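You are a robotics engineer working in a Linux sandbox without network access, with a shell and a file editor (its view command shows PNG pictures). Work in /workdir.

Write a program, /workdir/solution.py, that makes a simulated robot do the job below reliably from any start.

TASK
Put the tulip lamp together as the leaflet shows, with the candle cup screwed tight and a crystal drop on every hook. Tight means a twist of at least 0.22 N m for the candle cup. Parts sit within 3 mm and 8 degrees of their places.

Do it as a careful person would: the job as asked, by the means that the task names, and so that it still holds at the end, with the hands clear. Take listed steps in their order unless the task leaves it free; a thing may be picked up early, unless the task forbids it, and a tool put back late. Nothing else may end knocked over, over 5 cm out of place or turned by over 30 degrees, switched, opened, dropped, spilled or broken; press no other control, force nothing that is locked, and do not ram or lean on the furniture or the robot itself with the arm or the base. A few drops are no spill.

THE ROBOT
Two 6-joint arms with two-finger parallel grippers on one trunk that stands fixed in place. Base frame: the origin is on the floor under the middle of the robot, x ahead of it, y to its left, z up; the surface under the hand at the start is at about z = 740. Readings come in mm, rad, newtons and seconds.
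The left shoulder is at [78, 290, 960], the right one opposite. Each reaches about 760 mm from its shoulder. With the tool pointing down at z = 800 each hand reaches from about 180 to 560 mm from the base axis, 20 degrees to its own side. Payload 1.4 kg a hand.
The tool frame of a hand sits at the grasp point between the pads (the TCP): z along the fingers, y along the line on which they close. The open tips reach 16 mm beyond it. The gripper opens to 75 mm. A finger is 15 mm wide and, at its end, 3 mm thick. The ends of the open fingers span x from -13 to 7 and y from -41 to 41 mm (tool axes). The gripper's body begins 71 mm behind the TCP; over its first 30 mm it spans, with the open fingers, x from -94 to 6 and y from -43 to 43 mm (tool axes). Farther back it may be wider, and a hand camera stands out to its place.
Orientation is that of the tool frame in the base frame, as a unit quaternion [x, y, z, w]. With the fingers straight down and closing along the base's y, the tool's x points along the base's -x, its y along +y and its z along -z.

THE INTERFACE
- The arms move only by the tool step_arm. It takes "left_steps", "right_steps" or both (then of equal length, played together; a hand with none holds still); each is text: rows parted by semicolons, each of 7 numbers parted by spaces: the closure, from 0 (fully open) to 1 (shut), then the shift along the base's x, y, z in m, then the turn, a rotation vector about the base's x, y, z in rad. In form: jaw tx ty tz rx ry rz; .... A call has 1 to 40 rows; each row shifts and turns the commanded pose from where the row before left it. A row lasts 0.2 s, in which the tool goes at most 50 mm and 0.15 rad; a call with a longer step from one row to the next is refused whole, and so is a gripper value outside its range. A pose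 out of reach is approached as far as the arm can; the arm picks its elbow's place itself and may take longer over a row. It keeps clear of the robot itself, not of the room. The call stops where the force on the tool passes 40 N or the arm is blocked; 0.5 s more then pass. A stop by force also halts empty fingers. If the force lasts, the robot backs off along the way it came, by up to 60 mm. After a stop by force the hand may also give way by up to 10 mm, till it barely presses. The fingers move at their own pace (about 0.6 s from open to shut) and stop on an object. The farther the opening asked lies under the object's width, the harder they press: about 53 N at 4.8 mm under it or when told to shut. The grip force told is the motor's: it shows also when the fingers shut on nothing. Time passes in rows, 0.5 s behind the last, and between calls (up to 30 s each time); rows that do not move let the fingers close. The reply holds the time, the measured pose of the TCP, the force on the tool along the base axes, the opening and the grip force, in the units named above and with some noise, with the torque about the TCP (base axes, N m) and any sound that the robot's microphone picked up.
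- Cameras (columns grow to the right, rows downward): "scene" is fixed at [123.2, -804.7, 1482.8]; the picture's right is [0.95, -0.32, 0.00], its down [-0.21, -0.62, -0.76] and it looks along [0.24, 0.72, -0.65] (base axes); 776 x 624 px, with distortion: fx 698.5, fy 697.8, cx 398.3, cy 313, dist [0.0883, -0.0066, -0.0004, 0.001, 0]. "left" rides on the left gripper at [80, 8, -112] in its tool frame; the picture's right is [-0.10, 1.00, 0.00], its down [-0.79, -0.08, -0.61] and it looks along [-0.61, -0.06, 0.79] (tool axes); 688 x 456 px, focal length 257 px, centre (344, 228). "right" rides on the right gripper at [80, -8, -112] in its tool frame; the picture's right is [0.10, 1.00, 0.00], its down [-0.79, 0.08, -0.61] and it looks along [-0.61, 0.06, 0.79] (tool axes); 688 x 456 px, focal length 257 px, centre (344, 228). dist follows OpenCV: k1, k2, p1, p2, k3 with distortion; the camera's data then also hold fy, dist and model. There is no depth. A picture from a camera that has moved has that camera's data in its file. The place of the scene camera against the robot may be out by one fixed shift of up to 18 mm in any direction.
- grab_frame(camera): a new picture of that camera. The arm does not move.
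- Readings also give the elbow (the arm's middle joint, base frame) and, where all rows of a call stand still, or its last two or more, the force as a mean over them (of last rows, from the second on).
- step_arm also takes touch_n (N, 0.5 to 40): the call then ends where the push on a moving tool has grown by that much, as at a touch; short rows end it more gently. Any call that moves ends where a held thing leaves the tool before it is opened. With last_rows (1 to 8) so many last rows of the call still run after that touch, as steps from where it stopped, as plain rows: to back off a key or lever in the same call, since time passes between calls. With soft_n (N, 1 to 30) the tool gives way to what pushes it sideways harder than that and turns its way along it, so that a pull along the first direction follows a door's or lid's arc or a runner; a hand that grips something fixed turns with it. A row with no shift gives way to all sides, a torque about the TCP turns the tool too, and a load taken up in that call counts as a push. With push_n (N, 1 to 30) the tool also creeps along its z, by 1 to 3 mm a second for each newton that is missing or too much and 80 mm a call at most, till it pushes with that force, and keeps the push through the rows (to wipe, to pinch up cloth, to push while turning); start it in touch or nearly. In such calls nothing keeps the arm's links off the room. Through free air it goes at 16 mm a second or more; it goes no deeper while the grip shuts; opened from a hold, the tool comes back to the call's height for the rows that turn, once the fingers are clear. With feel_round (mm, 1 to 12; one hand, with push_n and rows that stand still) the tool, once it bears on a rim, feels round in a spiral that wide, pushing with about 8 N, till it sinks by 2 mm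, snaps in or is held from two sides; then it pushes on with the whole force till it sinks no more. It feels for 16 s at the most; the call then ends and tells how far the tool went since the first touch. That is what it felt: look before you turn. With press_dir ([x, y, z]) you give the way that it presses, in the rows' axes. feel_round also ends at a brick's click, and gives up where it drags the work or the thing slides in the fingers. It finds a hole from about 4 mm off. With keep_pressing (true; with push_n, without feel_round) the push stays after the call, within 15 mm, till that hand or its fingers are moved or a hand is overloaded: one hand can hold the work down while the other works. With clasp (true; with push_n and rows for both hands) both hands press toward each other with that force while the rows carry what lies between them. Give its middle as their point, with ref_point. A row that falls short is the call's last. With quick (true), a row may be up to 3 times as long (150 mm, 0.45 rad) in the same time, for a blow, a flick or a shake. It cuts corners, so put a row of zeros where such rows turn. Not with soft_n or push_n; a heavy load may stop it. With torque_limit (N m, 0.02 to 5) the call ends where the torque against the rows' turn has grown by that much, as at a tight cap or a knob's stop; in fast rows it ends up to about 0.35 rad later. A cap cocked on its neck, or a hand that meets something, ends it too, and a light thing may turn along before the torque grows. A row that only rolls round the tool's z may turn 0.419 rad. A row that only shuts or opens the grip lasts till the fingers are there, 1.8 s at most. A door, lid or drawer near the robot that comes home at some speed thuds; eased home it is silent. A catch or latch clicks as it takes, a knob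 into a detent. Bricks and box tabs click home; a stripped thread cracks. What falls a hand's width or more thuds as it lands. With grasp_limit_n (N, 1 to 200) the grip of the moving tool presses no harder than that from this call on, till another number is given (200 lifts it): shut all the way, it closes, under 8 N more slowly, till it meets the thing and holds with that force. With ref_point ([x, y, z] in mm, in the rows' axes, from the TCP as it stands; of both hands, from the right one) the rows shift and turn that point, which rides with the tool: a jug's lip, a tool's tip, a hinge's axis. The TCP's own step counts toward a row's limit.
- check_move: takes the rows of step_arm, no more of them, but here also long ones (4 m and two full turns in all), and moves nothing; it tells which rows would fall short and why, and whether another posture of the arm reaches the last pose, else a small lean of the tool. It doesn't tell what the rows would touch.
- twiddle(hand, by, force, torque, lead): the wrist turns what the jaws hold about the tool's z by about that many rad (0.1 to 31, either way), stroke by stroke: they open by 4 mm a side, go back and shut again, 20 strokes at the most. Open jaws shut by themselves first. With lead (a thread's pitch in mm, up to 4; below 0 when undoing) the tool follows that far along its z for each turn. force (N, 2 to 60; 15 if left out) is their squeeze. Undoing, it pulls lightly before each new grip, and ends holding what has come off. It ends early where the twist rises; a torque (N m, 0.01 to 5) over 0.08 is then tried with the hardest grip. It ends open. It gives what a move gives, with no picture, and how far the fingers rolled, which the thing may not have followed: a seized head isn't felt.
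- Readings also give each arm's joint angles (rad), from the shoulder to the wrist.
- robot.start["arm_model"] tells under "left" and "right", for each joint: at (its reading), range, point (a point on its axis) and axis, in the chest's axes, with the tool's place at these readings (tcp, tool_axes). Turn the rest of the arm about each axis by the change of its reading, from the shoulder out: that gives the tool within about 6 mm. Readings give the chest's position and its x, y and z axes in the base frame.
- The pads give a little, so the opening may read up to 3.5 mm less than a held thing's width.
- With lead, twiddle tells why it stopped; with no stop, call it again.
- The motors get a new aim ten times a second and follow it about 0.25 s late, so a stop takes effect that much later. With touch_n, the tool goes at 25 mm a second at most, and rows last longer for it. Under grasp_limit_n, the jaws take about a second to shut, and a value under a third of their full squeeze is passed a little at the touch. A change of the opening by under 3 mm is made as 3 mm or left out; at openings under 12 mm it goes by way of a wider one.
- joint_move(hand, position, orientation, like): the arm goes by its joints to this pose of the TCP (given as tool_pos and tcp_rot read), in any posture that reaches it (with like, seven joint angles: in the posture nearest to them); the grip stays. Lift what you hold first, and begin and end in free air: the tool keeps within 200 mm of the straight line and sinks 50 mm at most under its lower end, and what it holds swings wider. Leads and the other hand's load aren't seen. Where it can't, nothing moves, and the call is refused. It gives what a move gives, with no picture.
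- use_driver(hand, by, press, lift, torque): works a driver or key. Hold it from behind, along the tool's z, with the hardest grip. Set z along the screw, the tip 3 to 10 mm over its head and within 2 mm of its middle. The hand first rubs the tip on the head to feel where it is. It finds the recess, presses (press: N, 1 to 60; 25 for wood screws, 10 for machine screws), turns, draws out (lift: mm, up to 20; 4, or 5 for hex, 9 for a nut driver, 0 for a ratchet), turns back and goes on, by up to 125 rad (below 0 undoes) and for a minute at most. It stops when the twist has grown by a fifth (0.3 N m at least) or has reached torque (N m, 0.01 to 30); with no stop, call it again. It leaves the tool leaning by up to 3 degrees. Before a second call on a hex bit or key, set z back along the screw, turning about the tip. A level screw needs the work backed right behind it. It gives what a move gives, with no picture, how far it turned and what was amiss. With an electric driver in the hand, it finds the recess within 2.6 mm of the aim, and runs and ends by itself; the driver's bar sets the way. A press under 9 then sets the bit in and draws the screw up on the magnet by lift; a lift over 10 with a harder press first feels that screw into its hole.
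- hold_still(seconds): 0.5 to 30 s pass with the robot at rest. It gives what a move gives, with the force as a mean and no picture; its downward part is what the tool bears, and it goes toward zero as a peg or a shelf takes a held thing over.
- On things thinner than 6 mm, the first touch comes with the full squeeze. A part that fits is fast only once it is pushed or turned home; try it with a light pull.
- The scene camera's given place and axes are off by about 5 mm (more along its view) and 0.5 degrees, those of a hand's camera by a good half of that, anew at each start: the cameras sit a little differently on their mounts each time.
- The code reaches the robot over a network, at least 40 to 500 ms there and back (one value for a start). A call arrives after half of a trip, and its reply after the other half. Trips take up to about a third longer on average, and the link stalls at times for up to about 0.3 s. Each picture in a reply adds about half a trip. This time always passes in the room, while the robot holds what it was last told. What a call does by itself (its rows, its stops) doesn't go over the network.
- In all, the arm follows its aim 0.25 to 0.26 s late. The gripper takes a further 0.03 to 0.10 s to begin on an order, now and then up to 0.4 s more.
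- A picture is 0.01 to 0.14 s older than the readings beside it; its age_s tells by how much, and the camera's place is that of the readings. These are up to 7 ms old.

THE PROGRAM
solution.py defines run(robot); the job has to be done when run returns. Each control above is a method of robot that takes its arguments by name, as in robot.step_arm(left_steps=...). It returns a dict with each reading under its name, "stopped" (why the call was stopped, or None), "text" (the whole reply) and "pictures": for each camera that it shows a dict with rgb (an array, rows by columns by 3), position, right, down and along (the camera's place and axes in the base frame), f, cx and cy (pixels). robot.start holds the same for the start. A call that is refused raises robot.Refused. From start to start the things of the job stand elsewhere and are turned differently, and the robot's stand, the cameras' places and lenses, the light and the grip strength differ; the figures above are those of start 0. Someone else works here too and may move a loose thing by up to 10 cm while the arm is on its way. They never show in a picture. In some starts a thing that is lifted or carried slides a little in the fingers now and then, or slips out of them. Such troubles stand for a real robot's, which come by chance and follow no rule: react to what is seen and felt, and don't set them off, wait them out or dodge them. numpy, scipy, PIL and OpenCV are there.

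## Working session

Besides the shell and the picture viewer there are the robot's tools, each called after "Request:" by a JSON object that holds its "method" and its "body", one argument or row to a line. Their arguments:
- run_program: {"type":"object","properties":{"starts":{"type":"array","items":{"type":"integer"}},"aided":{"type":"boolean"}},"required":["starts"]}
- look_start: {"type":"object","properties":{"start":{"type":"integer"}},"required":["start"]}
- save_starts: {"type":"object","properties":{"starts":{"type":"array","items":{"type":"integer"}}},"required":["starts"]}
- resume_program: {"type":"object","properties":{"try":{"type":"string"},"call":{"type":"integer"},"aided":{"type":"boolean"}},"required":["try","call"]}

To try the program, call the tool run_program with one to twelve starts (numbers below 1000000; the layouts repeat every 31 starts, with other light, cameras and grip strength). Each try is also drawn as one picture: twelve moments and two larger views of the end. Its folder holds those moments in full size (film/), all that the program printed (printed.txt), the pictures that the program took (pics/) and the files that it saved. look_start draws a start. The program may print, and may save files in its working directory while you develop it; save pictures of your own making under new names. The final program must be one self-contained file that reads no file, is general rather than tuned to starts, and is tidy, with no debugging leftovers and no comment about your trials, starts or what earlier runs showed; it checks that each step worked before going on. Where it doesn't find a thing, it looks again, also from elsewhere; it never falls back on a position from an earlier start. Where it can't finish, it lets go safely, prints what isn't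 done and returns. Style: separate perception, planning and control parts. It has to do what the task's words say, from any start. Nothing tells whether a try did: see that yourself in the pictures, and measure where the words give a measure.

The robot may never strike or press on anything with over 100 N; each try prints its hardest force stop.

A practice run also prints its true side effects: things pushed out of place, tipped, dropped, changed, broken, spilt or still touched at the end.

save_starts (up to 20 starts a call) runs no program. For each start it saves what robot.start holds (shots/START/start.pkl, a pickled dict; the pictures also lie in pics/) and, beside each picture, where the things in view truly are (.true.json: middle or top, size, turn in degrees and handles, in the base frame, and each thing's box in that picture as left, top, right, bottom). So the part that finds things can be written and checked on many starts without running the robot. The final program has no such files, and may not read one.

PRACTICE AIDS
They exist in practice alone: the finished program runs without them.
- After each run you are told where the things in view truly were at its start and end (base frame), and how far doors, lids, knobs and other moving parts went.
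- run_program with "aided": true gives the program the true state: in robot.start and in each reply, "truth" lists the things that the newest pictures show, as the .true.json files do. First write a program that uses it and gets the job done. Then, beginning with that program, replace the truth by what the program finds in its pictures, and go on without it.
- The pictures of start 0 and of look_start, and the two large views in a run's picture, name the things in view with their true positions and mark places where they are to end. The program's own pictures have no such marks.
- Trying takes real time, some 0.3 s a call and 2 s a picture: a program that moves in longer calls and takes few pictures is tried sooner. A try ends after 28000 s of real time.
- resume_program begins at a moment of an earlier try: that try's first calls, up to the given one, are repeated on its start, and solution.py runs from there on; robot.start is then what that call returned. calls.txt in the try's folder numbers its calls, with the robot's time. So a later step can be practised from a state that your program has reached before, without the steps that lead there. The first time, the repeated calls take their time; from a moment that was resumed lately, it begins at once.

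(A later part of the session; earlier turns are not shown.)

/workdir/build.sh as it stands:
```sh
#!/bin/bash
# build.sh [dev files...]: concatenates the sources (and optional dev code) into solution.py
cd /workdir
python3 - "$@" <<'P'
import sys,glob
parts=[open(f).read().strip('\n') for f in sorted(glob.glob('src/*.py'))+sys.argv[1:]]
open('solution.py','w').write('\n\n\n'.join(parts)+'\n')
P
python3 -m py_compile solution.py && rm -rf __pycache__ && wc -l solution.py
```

```bash
cd /workdir && ls src tools dev && wc -l src/*.py
```

```text
dev:
cache_0.pkl
cache_1.pkl
cache_10.pkl
cache_11.pkl
cache_12.pkl
cache_13.pkl
cache_14.pkl
cache_15.pkl
cache_16.pkl
cache_17.pkl
cache_18.pkl
cache_19.pkl
cache_2.pkl
cache_20.pkl
cache_21.pkl
cache_22.pkl
cache_23.pkl
cache_24.pkl
cache_25.pkl
cache_26.pkl
cache_27.pkl
cache_28.pkl
cache_29.pkl
cache_3.pkl
cache_30.pkl
cache_4.pkl
cache_5.pkl
cache_6.pkl
cache_7.pkl
cache_8.pkl
cache_9.pkl
cams.pkl
crop.py
dry.py
harness.py
kin.py
off.py
ov.py
p_calib.py
p_closeup.py
p_ctl.py
p_dead.py
p_grip.py
p_id.py
p_id2.py
p_id3.py
p_job.py
p_res.py
p_survey.py
probe.py
resume.py
t1.py
t_all.py
t_det.py
t_det2.py
t_drop.py
t_dry.py
t_edge.py
t_err.py
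t_err2.py
t_f.py
t_f2.py
t_fit.py
t_gap.py
t_lay.py
t_refine.py
t_shape.py
t_sur.py
t_top.py
trace.py

src:
00_head.py
10_geometry.py
20_shapes.py
25_parts.py
27_robot.py
30_vision.py
33_calibration.py
35_search.py
40_world.py
50_planning.py
60_control.py
70_skills.py
80_job.py

tools:
dry
ed.py
lg
montage.py
why
    22 src/00_head.py
   110 src/10_geometry.py
   245 src/20_shapes.py
    58 src/25_parts.py
   138 src/27_robot.py
   280 src/30_vision.py
   130 src/33_calibration.py
   155 src/35_search.py
   250 src/40_world.py
   487 src/50_planning.py
   162 src/60_control.py
   273 src/70_skills.py
   253 src/80_job.py
  2563 total
```

Request:
{"method": "resume_program", "body": {
  "try": "031_start93",
  "call": 424,
  "aided": true
}}

```text
start 93: the program ran to its end; ended at 868 s after 0 calls; force stops 0; side effects: none; picture: runs/032_start93/film.png
truly, at the start (base frame, mm): lamp foot middle [500.0, 42.0, 816.0], turned -99.0 degrees; lamp stem middle [265.0, 216.0, 790.0], turned 54.0 degrees; drip dish middle [273.0, 32.0, 747.0], turned 25.0 degrees; crystal drop middle [390.0, -151.0, 782.0], turned -19.0 degrees; crystal drop middle [368.0, -218.0, 782.0], turned -19.0 degrees; crystal drop middle [345.0, -284.0, 782.0], turned -19.0 degrees; crystal drop middle [457.0, -174.0, 782.0], turned -19.0 degrees; crystal drop middle [434.0, -240.0, 782.0], turned -19.0 degrees; crystal drop middle [412.0, -306.0, 782.0], turned -19.0 degrees; stub candle middle [252.0, 338.0, 780.0], turned 146.0 degrees; tulip shade middle [543.0, 195.0, 801.0], turned -86.0 degrees; candle cup middle [420.0, 181.0, 760.0], turned -102.0 degrees; prism rack middle [401.0, -229.0, 754.0], turned -109.0 degrees; candle block middle [360.0,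 340.0, 752.0], turned -90.0 degrees; leaflet middle [639.0, -342.0, 873.0], turned -91.0 degrees
truly, at the end (base frame, mm): lamp foot middle [450.0, 68.0, 816.0], turned -156.0 degrees; lamp stem middle [450.0, 68.0, 820.0], turned -53.0 degrees; drip dish middle [450.0, 68.0, 877.0], turned 39.0 degrees; crystal drop middle [495.0, 105.0, 839.0], turned -140.0 degrees; crystal drop middle [504.0, 48.0, 839.0], turned 163.0 degrees; crystal drop middle [459.0, 11.0, 839.0], turned 101.0 degrees; crystal drop middle [405.0, 31.0, 839.0], turned 39.0 degrees; crystal drop middle [396.0, 89.0, 839.0], turned -20.0 degrees; crystal drop middle [441.0, 126.0, 839.0], turned -81.0 degrees; stub candle middle [450.0, 68.0, 943.0], turned 16.0 degrees; tulip shade middle [543.0, 195.0, 801.0], turned -86.0 degrees; candle cup middle [450.0, 68.0, 900.0], turned -169.0 degrees; prism rack middle [401.0, -229.0, 754.0], turned -109.0 degrees; leaflet middle [639.0, -342.0, 873.0], turned -91.0 degrees; candle block middle [360.0, 340.0, 752.0], turned -90.0 degrees
CRASH
```

```bash
cd /workdir && tail -30 runs/032_start93/printed.txt; ls runs/031_start93 | head -40; cat mk.sh; cat dev/p_job.py dev/resume.py
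```

```text
CRASH
calls.pkl
calls.txt
film
film.png
log.txt
overlays.pkl
pics
printed.txt
snap_s10_319.pkl
snap_s11_345.pkl
snap_s12_394.pkl
snap_s13_424.pkl
snap_s1_23.pkl
snap_s2_40.pkl
snap_s3_74.pkl
snap_s4_110.pkl
snap_s5_137.pkl
snap_s6_187.pkl
snap_s7_213.pkl
snap_s8_240.pkl
snap_s9_267.pkl
solution.py
#!/bin/bash
# [STOP=step] mk.sh [snapshot path under runs/]: dev build
cd /workdir; echo "RESUME='$1'; STOP=${STOP:-99}" > dev/resume.py; ./build.sh dev/harness.py dev/trace.py dev/p_job.py dev/resume.py $EXTRA
_print=print
def print(*a,**k):
    if 'file' not in k: note('PRINT',*a)
    _print(*a,**k)
def run(robot):
    global REC
    first=0
    if RESUME: A=restore(robot,RESUME); first=int(RESUME.split('snap_s')[1].split('_')[0])
    else: REC=robot=Recorder(robot); A=Assembly(robot)
    try:
        for k,(words,step,name) in enumerate(A.steps()):
            if k<first: continue
            if k>0: snapshot(A,'s%d'%k)
            if k==STOP: return
            if not A.persist(step,name): print('Not done:',words); break
        else: print('The lamp is together.')
        A.persist(A.leave,None,2)
    except Exception: note(traceback.format_exc()); _print('CRASH')
RESUME='031_start93/snap_s13_424.pkl'; STOP=99
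```

```bash
cd /workdir && tail -30 runs/032_start93/log.txt; cat dev/harness.py; cat dev/trace.py
```

```text
 424     0s    1c Traceback (most recent call last):
  File "solution.py", line 2706, in run
    for k,(words,step,name) in enumerate(A.steps()):
                               ~~~~~~~~~^^^^^^^^^^^
  File "solution.py", line 2531, in steps
    name = self.planner.next_drop()
  File "solution.py", line 1782, in next_drop
    return next((name for name in names if self.pick_for_any_hook(name)[1]), names[0])
                                                                             ~~~~~^^^
IndexError: list index out of range

# ---- development harness (never part of the final program) ----
import pickle, time, os, sys
np.set_printoptions(precision=1, suppress=True, linewidth=200)
_LOG = open('log.txt', 'w', buffering=1)
class Recorder:
    """Logs every call so that a run can be replayed offline."""
    def __init__(s, robot, n=0):
        s.robot, s.start, s.Refused, s.n = robot, robot.start, robot.Refused, n
        s.out = open('calls.pkl', 'wb'); s.keep('start', {}, robot.start); s.truth = {}; s.clock = 0
    def keep(s, name, args, reply):
        r = dict(reply); r['pictures'] = {c: {k: v for k, v in p.items() if k != 'rgb'} for c, p in reply.get('pictures', {}).items()}
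        pickle.dump((s.n, name, args, r), s.out); s.out.flush()
    def __getattr__(s, name):
        def call(**args):
            reply = getattr(s.robot, name)(**args); s.n += 1; s.keep(name, args, reply)
            s.clock = reply.get('clock', s.clock)
            if name == 'grab_frame' and 'truth' in reply: s.truth = reply['truth']
            if reply.get('stopped') or 'out of reach' in reply.get('text','') or name == 'twiddle' or 'feel_round' in args or 'sound' in reply.get('text', '') or 'heard' in reply.get('text', '') or 'microph' in reply.get('text', ''):
                note('REPLY', name, reply.get('stopped'), '|', ' '.join(l for l in reply.get('text', '').split('\n') if not l.startswith(('left_', 'right_', 'chest', 'clock')))[:400])
            return reply
        return call
REC = None
def note(*a):
    print('%4d %5.0fs %4.0fc' % (REC.n if REC else 0, REC.clock if REC else 0, time.process_time()), *a, file=_LOG)
# ---- tracing (dev only) ----
import traceback
_depth=[0]
def _fmt(x):
    if isinstance(x,Hand): return x.name[0].upper()
    if isinstance(x,np.ndarray) and x.shape==(4,4): return 'T%s'%x[:3,3].round(1)
    if isinstance(x,np.ndarray): return str((x*1000).round(0) if x.shape==(6,) and np.abs(x).max()<0.05 else x.round(2)) if x.size<8 else 'arr'
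    if isinstance(x,Pick): return 'Pick(%s,tilt%.0f,az%.0f)'%(x.hand.name,180-lean(x.tool)/DEG,heading(x.hold.tool[:,2])/DEG)
    if isinstance(x,Hold): return 'Hold'
    if isinstance(x,Errand): return x.name
    if isinstance(x,Way): return 'Way%.1f'%x.cost
    if isinstance(x,float): return '%.2f'%x
    if isinstance(x,(list,tuple)): return '[..%d]'%len(x)
    return '' if callable(x) else str(x)[:60]
def _trace(cls,name,after=None):
    f=getattr(cls,name)
    def g(self,*a,**k):
        if after is None: note(' '*_depth[0]+name,*[_fmt(x) for x in a])
        _depth[0]+=1
        try: r=f(self,*a,**k)
        except Trouble as e: note(' '*_depth[0]+'!!',name,e); raise
        finally: _depth[0]-=1
        if after: note(' '*_depth[0]+name,after(self,r,*a,**k))
        return r
    setattr(cls,name,g)
def _rel(W,name):
    T=inverse(W.pose('foot'))@W.pose(name); d=W.pose(name)[:3,3]-W.pose('foot')[:3,3]
    if 'drop' in name:
        e=apply(inverse(W.pose('dish'))@W.pose(name),EYE_HEIGHT*UP); r=np.hypot(*e[:2]); c=apply(W.pose(name),37*UP)-W.pose('foot')[:3,3]
        return '%s eye r%.1f side%.1f z%.1f lean%.1f c%s z%.1f'%(name,r,r*wrap(heading(e),np.pi/3),e[2],lean(T)/DEG,c[:2],d[2])
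    return '%s%s lean%.1f'%(name,d.round(1),lean(T)/DEG)
_TN={'lamp foot':'foot','lamp stem':'stem','drip dish':'dish','crystal drop':'drop','stub candle':'candle','tulip shade':'shade','candle cup':'cup'}
def _truth(W,name):
    t=REC.truth or []; t=t.get('things',t) if isinstance(t,dict) else t
    F=[x for x in t if x['name']=='lamp foot']; P=[x for x in t if _TN.get(x['name'])==kind_of(name)]
    if not F or not P: return ''
    p=min(P,key=lambda x:np.linalg.norm(np.array(x['centre'])-apply(W.pose(name),W.things[name].shape.middle)))
    return ' TRUE c%s z%s t%s ft%s'%(np.array(p['centre'][:2])-F[0]['centre'][:2],p['foot_top_z'][0]-740,p['tilt'],F[0]['tilt'])
def _look(self,r,*hands,**k):
    W=self.place; held=[h.held.name for h in W.hands if h.held]
    s=''.join(_fmt(h) for h in hands)+' '+' '.join('%s%s:%d/%d'%(k[:2],k[5:] if 'drop' in k else '',100*v.share(),v.total) for k,v in r.items() if v.total>9 and (k in held or v.share()<0.33 or v.total>150))
    if 'foot' not in W.things: return s
    for n in held or (W.carried_by('foot')[-1:] if not W.carried_by('dish') or 'candle' in W.carried_by('foot') else [])+W.carried_by('dish')[-1:]: s+=' | '+_rel(W,n)+_truth(W,n)
    return s
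def _follow(self,r,hand,path,*a,**k):
    d=difference(hand.kinematics.forward(hand.q),hand.kinematics.forward(path[-1])); D=self.drives[hand]
    return '%s miss%s q%s bias%s load%s F%s %s'%(_fmt(hand),d[:3].round(1),((path[-1]-hand.q)*1000).round().astype(int),(D.bias*1000).round().astype(int),(D.load_torques(hand.q)*100).round().astype(int)[1:5],np.round(self.reply[hand.name+'_wrist_force']).astype(int),r or '')
for _n in ('survey','pick_up','approach','let_go','move_to','watch','park','seek','put_aside','back_out','views_from'): _trace(Worker,_n)
for _n in list(vars(Assembly)):
    if callable(getattr(Assembly,_n)) and _n not in('on_axis','swing','grip_cup','look_at_lamp','sits','steps','persist') and not _n.startswith('_') and not isinstance(vars(Assembly)[_n],staticmethod): _trace(Assembly,_n)
_trace(Worker,'look',_look); _trace(Motion,'follow',_follow)
_trace(Motion,'jaws',lambda s,r,h,*a,**k:'%s %s -> %.1f'%(_fmt(h),a,h.opening))
_trace(Worker,'trim',lambda s,r,h,p,t,w,tol,**k:'%s %.2f'%(_fmt(h),np.linalg.norm(np.cross(t-apply(h.tool(),p),w))))
_trace(Motion,'twist',lambda s,r,h:r); _trace(Planner,'turning',lambda s,r,w:r and (r[0].name,'tilt %.0f start %.0f stroke %.0f'%(180-lean(r[1].tool)/DEG,r[2]/DEG,r[3]/DEG)))
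def _nudge(self,hand,change,f=Motion.nudge):
    q=hand.q; f(self,hand,change); note(' '*_depth[0]+'nudge',(change*1000).round(1)[3:5],((hand.q-q)*1000).round(1))
Motion.nudge=_nudge
_trace(Workplace,'search',lambda s,r,k,*a,**kw:'%s %s %s'%(k,r,s.pose(k)[:2,3].round() if r else ''))
_trace(Workplace,'relocate',lambda s,r,k,*a,**kw:'%s %s %s'%(k,r,s.pose(k)[:3,3].round()))
_trace(Workplace,'search_in_hand',lambda s,r,h,v,b:'INHAND %s %s %.2f'%(h.held.name,r,b.share()))
import types
def _mod():
    m=types.ModuleType(__name__); m.__dict__.update(globals()); sys.modules[__name__]=m
def restore(robot,path):
    global REC
    _mod(); A=pickle.load(open('/workdir/runs/'+path,'rb')); REC=Recorder(robot,int(path.split('_')[-1][:-4]))
    A.place.robot=A.motion.robot=REC; A.motion.reply=robot.start; return A
def snapshot(A,tag):
    _mod()
    A.place.robot=A.motion.robot=None; r=A.motion.reply; A.motion.reply=None
    pickle.dump(A,open('snap_%s_%d.pkl'%(tag,REC.n),'wb')); A.place.robot=A.motion.robot=REC; A.motion.reply=r
Drive.push=0.0
def _refine(self,views,*a,f=Workplace.refine,**k):
    r=f(self,views,*a,**k); B=list(self.things.values()); fit=Fit(views,B); fit.match(2); out=[]
    for v in views:
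        pts=[(m.body.name,fit.residuals(m)[2].astype(np.float32),(m.strength>0.3)&(np.abs(fit.residuals(m)[0])<1.2)) for m in fit.matches if m.view is v]
        out.append((getattr(v,'call',0),pts,{n:v.project(apply(b.frame.world(),b.shape.middle))[0] for n,b in self.things.items()}))
    pickle.dump(out,_OV); _OV.flush(); return r
_OV=open('overlays.pkl','wb')
Workplace.refine=_refine
def _view(self,*a,f=Workplace.view,**k):
    v=f(self,*a,**k); v.call=REC.n; return v
Workplace.view=_view
def _restore(robot,path,f=restore):
    A=f(robot,path)
    for n,b in A.place.things.items(): b.shape=SHAPES[kind_of(n)]
    return A
restore=_restore
```

```bash
cd /workdir && cat src/00_head.py src/10_geometry.py src/25_parts.py src/27_robot.py
```

```text
"""Assemble the tulip lamp with two arms.

Lengths are in mm, angles in rad, poses are 4x4 matrices in the base frame.
"""
from collections import namedtuple
from copy import copy
from functools import lru_cache, partial
from itertools import product, takewhile

import cv2
import numpy as np
from scipy.spatial import ConvexHull
from scipy.spatial.transform import Rotation

TABLE_Z = 740.0
UP = np.array([0.0, 0.0, 1.0])
DEG = np.pi / 180
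HANDS = ("left", "right")


class Trouble(Exception):
    """A step didn't work out."""
# ======================================================================
# Geometry
# ======================================================================

def skew(v):
    return np.array([[0, -v[2], v[1]], [v[2], 0, -v[0]], [-v[1], v[0], 0.0]])


def cross(a, b):
    return np.array([a[1] * b[2] - a[2] * b[1], a[2] * b[0] - a[0] * b[2], a[0] * b[1] - a[1] * b[0]])


def unit(v):
    v = np.asarray(v, float)
    return v / np.maximum(np.linalg.norm(v, axis=-1, keepdims=True), 1e-12)


def wrap(angle, period=2 * np.pi):
    return (angle + period / 2) % period - period / 2


def heading(v):
    return float(np.arctan2(v[1], v[0]))


def level(azimuth):
    """The level unit vector with this heading."""
    return np.array([np.cos(azimuth), np.sin(azimuth), 0.0])


def angle_about(axis, a, b):
    """The turn round a unit axis that leads from vector a toward vector b."""
    return np.arctan2(axis @ cross(a, b), a @ b - (a @ axis) * (b @ axis))


def nearest_rotation(matrix):
    return Rotation.from_matrix(np.array(matrix, float)).as_matrix()


def rotation(vector):
    return cv2.Rodrigues(np.asarray(vector, float))[0]


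def rotation_vector(R):
    v = np.array([R[2, 1] - R[1, 2], R[0, 2] - R[2, 0], R[1, 0] - R[0, 1]]) / 2
    sine, cosine = np.sqrt(v @ v), (R[0, 0] + R[1, 1] + R[2, 2] - 1) / 2
    if cosine < -0.99:
        return Rotation.from_matrix(R).as_rotvec()
    return v * (np.arctan2(sine, cosine) / sine) if sine > 1e-9 else v


def pose(position=(0, 0, 0), R=None):
    T = np.eye(4)
    T[:3, 3] = position
    if R is not None:
        T[:3, :3] = R
    return T


def upright(x, y, yaw=0.0, z=TABLE_Z):
    return pose((x, y, z), rotation(UP * yaw))


def inverse(T):
    return pose(-T[:3, :3].T @ T[:3, 3], T[:3, :3].T)


def adjoint(T):
    """Carries a twist (shift, turn) from a frame's own axes and origin into those of its parent."""
    result = np.zeros((6, 6))
    result[:3, :3] = result[3:, 3:] = T[:3, :3]
    result[:3, 3:] = skew(T[:3, 3]) @ T[:3, :3]
    return result


def apply(T, points):
    return np.asarray(points, float) @ T[:3, :3].T + T[:3, 3]


def shifted(T, shift):
    return pose(T[:3, 3] + shift, T[:3, :3])


def turned(T, vector, about):
    """The pose turned by a rotation vector round a point."""
    R = rotation(vector)
    return pose(about + R @ (T[:3, 3] - about), R @ T[:3, :3])


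def difference(A, B):
    """The shift and the turn, in base axes, that lead from pose A to pose B."""
    return np.r_[B[:3, 3] - A[:3, 3], rotation_vector(B[:3, :3] @ A[:3, :3].T)]


def blend(A, B, share):
    d = difference(A, B) * share
    return pose(A[:3, 3] + d[:3], rotation(d[3:]) @ A[:3, :3])


def lean(T):
    """The angle between a pose's z and the vertical."""
    return float(np.arccos(np.clip(T[2, 2], -1, 1)))


def tool_axes(azimuth, tilt, roll=0.0):
    """Fingers tilted from straight down toward a heading, then rolled round themselves."""
    return (rotation(UP * azimuth) @ rotation([0, -tilt, 0]) @ np.diag([-1.0, 1, -1])
            @ rotation(UP * roll))


FOOT_PROFILE = [(0, 0, RED, 0), (54, 0, RED, 0), (58.3, 4, BRASS, 0), (56.3, 6.9, RED, 1), (44, 13, RED, 0),
                (30, 18, BRASS, 1), (15, 25, BRASS, 0), (3.9, 27, PLAIN, 0), (3.9, 150.3, PLAIN, 0),
                (2.7, 151.7, PLAIN, 0), (0, 151.7, PLAIN, 0)]
STEM_PROFILE = [(5.4, 0, RED, 0), (13.5, 0, RED, 0), (13.5, 7.3, RED, 0), (10, 14, RED, 0), (16, 28, RED, 0),
                (18.3, 42, RED, 0), (18.9, 52, RED, 0), (17.7, 64.5, RED, 0), (9.7, 87.4, RED, 0),
                (13.3, 94, RED, 0), (14, 99.8, RED, 0), (5.4, 99.8, RED, 1), (5.4, 0, RED, 0)]
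DISH_PROFILE = [(4.2, 0, BRASS, 0), (20, 0, BRASS, 0), (47, 9, BRASS, 0), (47.5, 13.2, BRASS, 0), (30, 4, BRASS, 0),
                (16, 3, BRASS, 0), (16, 10.5, BRASS, 1), (4.2, 10.5, BRASS, 1), (4.2, 0, BRASS, 0)]
CUP_PROFILE = [(0, 0, BRASS, 0), (13, 0, BRASS, 0), (13, 18, BRASS, 0), (27.2, 19.2, BRASS, 0),
               (27.5, 36.3, BRASS, 0), (23.5, 35.7, BRASS, 1), (23.5, 23, BRASS, 0), (13.5, 23, BRASS, 0),
               (13.6, 40.4, BRASS, 1), (10.3, 39.9, BRASS, 1), (10.3, 23, BRASS, 0), (0, 23, BRASS, 0)]
CANDLE_PROFILE = [(0, 0, WAX, 0), (10, 0, WAX, 0), (10, 72, WAX, 0), (2.5, 80, WAX, 0), (0, 80, WAX, 0)]
SHADE_PROFILE = [(20, 0, RED, 0), (22, 0, RED, 0), (22, 18, RED, 0), (32.2, 30.4, RED, 0), (38.7, 45, RED, 0),
                 (39, 60, RED, 0), (35.6, 80, RED, 0), (33, 97.5, RED, 0), (36, 110, RED, 0), (42.5, 119, BRASS, 1),
                 (44.2, 120.7, BRASS, 0), (42.5, 122, BRASS, 0), (40.5, 121, RED, 1), (31, 97.5, RED, 0),
                 (37, 55, RED, 0), (20, 18, RED, 0), (20, 0, RED, 0)]
DROP_PROFILES = [[(0, 0), (8, 12), (8, 44), (2.9, 52)], [(2.9, 52), (5.8, 55.5), (2.4, 60)]]     # prism and bead
HOOK = np.array([(49.5, 7.8), (58.8, 3.9), (70.5, 12.0)])      # root, valley and tip, as (r, z) of the dish
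EYE_HEIGHT, EYE_RADIUS = 66.8, 7.0
EYE_PLAY = 4.2                                                 # how far a hook can be off the eye's middle
SHADE_LIP, SHADE_FLARE = (39.0, 115.0), 24 * DEG               # (r, z) of the flared lip, and its lean


def hook_paths(hook):
    return [[level(k * 60 * DEG) * r + UP * z for r, z in hook] for k in range(6)]


def faceted(profile):
    return Block([level(k * 45 * DEG) * r + UP * z for r, z in profile for k in range(8 if r else 1)], GLASS)


def eye_path(height, radius):
    return [[(0, radius * np.sin(a), height + radius * np.cos(a)) for a in (np.arange(9) + 0.5) * 45 * DEG]]


SHAPES = {
    "foot": Shape(Lathe(FOOT_PROFILE)),
    "stem": Shape(Lathe(STEM_PROFILE)),
    "dish": Shape(Lathe(DISH_PROFILE), Wires(hook_paths(HOOK), 1.2, BRASS)),
    "cup": Shape(Lathe(CUP_PROFILE)),
    "candle": Shape(Lathe(CANDLE_PROFILE)),
    "shade": Shape(Lathe(SHADE_PROFILE)),
    "drop": Shape(*map(faceted, DROP_PROFILES), Wires(eye_path(EYE_HEIGHT, EYE_RADIUS), 1.0, BRASS)),
    "rack": Shape(box((-65, -105, 0), (65, 105, 28), BEECH)),
    "block": Shape(box((-30, -30, 0), (30, 30, 25), BEECH)),
    "leaflet": Shape(slab([(-96, 4), (-93, 2), (45, 265), (48, 263)], 210, PALE),
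                     slab([(-80, 0), (96, 0), (48, 240)], 150, PLAIN), spacing=25.0),
}
RACK_HOLES = [(x, y, 5.0) for x in (-35, 35) for y in (-70, 0, 70)]


MASSES = {"foot": 0.7, "stem": 0.08, "dish": 0.06, "cup": 0.05, "candle": 0.02, "shade": 0.06, "drop": 0.015}    # kg
ROD_TOP = 151.7
SEATS = {"stem": 30.0, "dish": 130.0, "cup": 140.0, "candle": 163.0, "shade": 163.0}     # heights on the foot
# The heights on the foot at which a part's lower end is clear of the lamp, and at which it begins to fit.
TOPS = {"stem": ROD_TOP, "dish": ROD_TOP, "cup": ROD_TOP, "candle": SEATS["cup"] + 40, "shade": SEATS["candle"] + 82}
ENTRIES = dict(TOPS, shade=SEATS["cup"] + 36)
THREAD_START = 143.5
# ======================================================================
# The robot's model
# ======================================================================

JOINTS = [0, 1, 3, 4, 5, 6]                                    # the readings that belong to real joints
MID_POSTURE = np.array([0.0, 0.3, 1.55, 0.0, np.pi / 2, 0.0])
FULL_OPENING = 75.0
CAMERA_PLACE = np.array([80.0, 0.0, -112.0])
FINGER_SECTIONS = [(16, -6, 3), (-8, -28, 7), (-34, -52, 17), (-56, -94, 34), (-70, -94, 34)]   # z, least x, thickness
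LINK_MASSES = (1.4, 1.0, 0.6, 0.8)


def rod(length, radius):
    """A capped cylinder along z."""
    return Shape(Lathe([(0, -radius, PLAIN, 0), (0.7 * radius, -0.8 * radius, PLAIN, 0), (radius, 0, PLAIN, 0),
                        (radius, length, PLAIN, 0), (0.7 * radius, length + 0.8 * radius, PLAIN, 0),
                        (0, length + radius, PLAIN, 0)]), spacing=25.0)


def between(start, end):
    """A pose at `start` whose z points to `end`."""
    z = unit(end - start)
    x = unit(cross((0.31, 0.95, 0.02), z))
    return pose(start, np.array([x, cross(z, x), z]).T)


@lru_cache(maxsize=None)
def finger_shape(opening, margin=0):
    return Shape(*(Block([(x, side * (opening / 2 + y), z + margin * (z > 0))
                          for z, back, thick in ends for x in (back - margin, 6 + margin)
                          for y in (-margin / 3, thick + margin)])
                   for side in (1, -1) for ends in zip(FINGER_SECTIONS, FINGER_SECTIONS[1:])))


def finger_borders(opening):
    """The edges of the fingers that their own camera sees."""
    paths, outward = [], []
    for side in (1, -1):
        pad = side * opening / 2
        paths += [[(7.6, pad + side * y, z) for y, z in ((2.4, 10.9), (6.8, -14), (19.3, -43.9))],
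                  [(-22.7, pad, -8), (-43.2, pad, -40)]]
        outward += [(0, side, 0), (0, -side, 0)]
    return Shape(Borders(paths, outward, BLACK))


PALM = Shape(box((-94, -48, -101), (8, 48, -70)), box((-76, -33, -200), (-10, 33, -101)))
STALK = Shape(box((-10, -14, -126), (80, 14, -110)), box((66, -23, -134), (100, 23, -100)))
TRUNK = [Shape(box((-150, -430, 805), (170, 430, 850)), spacing=25.0),
         Shape(box((-110, -90, 850), (20, 90, 1600)), spacing=40.0),
         Shape(box((10, 250, 850), (110, 350, 990)), spacing=25.0),
         Shape(box((10, -350, 850), (110, -250, 990)), spacing=25.0)]


class Kinematics:
    """One arm as its readings describe it: a swivel, three parallel hinges, a yaw and a roll."""

    def __init__(self, model, chest):
        self.range = np.array(model["range"])[JOINTS]
        self.rest = np.array(model["at"])[JOINTS]
        self.points = np.array(model["point"])[JOINTS] + chest
        self.axes = unit(np.array(model["axis"])[JOINTS])
        self.tool = pose(np.array(model["tcp"]) + chest, nearest_rotation(np.transpose(model["tool_axes"])))
        self.start_tool = self.tool
        self.tool, self.points, self.axes = self.chain(MID_POSTURE)
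        self.rest = MID_POSTURE
        self.wrist = self.points[5] + self.axes[5] * ((self.points[4] - self.points[5]) @ self.axes[5])
        self.links = [rod(np.linalg.norm(self.points[k + 1] - self.points[k]), 43) for k in (1, 2, 3)]

    def chain(self, q):
        """The tool's pose, and a point on each joint's axis with its direction."""
        R, t = np.eye(3), np.zeros(3)
        points, axes = np.empty((6, 3)), np.empty((6, 3))
        for k, (point, axis) in enumerate(zip(self.points, self.axes)):
            points[k], axes[k] = R @ point + t, R @ axis
            R = R @ rotation(axis * (q[k] - self.rest[k]))
            t = points[k] - R @ point
        return pose(t, R) @ self.tool, points, axes

    def forward(self, q):
        return self.chain(q)[0]

    def jacobian(self, q):
        T, points, axes = self.chain(q)
        return np.r_[np.cross(axes, T[:3, 3] - points).T, axes.T]

    def joints(self, T):
        """The posture that reaches a pose, whatever the joints' ranges, or None."""
        P, A = self.points, self.axes
        motion = T @ inverse(self.tool)
        wrist = apply(motion, self.wrist)
        swivel = angle_about(A[0], self.wrist - P[0], wrist - P[0])
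        back = rotation(-swivel * A[0])
        R, wrist = back @ motion[:3, :3], P[0] + back @ (wrist - P[0])
        yaw = np.arcsin(np.clip((A[1] @ R @ A[5]) * (A[1] @ cross(A[4], A[5])), -1, 1))
        pitch = angle_about(A[1], A[5], R @ A[5])
        pitched = rotation(pitch * A[1])
        roll = angle_about(A[5], A[4], (pitched @ rotation(yaw * A[4])).T @ R @ A[4])
        span = wrist - pitched @ (self.wrist - P[3]) - P[1]
        upper, fore = P[2] - P[1], P[3] - P[2]
        cosine = (span @ span - upper @ upper - fore @ fore) / (2 * np.sqrt((upper @ upper) * (fore @ fore)))
        if abs(cosine) > 0.995:
            return None
        elbow = np.arccos(cosine) - angle_about(A[1], upper, fore)
        shoulder = angle_about(A[1], upper + rotation(elbow * A[1]) @ fore, span)
        return self.rest + [swivel, shoulder, elbow, wrap(pitch - shoulder - elbow), yaw, roll]

    def slack(self, q):
        """How far a posture is from the nearest limit, a stretched elbow or a wrist that lines up."""
        if q is None:
            return -1.0
        bend = angle_about(self.axes[1], self.points[2] - self.points[1], self.points[3] - self.points[2])
        return min((q - self.range[:, 0]).min(), (self.range[:, 1] - q).min(),
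                   (bend + q[2] - self.rest[2] - 0.15) / 2, 1.4 - abs(q[4] - np.pi / 2))

    def posture(self, angles, position, quaternion, elbow):
        """The joint angles that agree best with all of an arm's readings."""
        q = np.array(angles)[JOINTS]
        T, points, axes = self.chain(q)
        elbow_rows = np.cross(axes, points[2] - points).T * [1, 1, 0, 0, 0, 0]
        rows = np.r_[np.eye(6), self.jacobian(q), elbow_rows]
        errors = np.r_[np.zeros(6), difference(T, pose(position, Rotation.from_quat(quaternion).as_matrix())),
                       elbow - points[2]]
        noise = np.repeat([1e-3, 1e-3, 0.07, 7e-4, 0.1], 3)
        return q + np.linalg.lstsq(rows / noise[:, None], errors / noise, rcond=None)[0]

    def weight_torques(self, q):
        """What the arm's own weight puts on each joint, in N m."""
        T, points, axes = self.chain(q)
        centres = np.r_[(points[1:3] + points[2:4]) / 2, apply(T, [(-43, 0, -190), (-43, 0, -100)])]
        carried = np.arange(6)[:, None] <= [1, 2, 3, 5]
        arms = np.cross(centres - points[:, None], -UP)
        return 9.81e-3 * (np.einsum("jkc,jc->jk", arms, axes) * carried) @ LINK_MASSES

    def link_solids(self, q):
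        """The upper arm, forearm and wrist, each as a shape with its pose."""
        _, points, axes = self.chain(q)
        ends = [points[2], points[3], points[4] + 12 * axes[4]]
        return [(link, between(start, end)) for link, start, end in zip(self.links, points[1:4], ends)]
```

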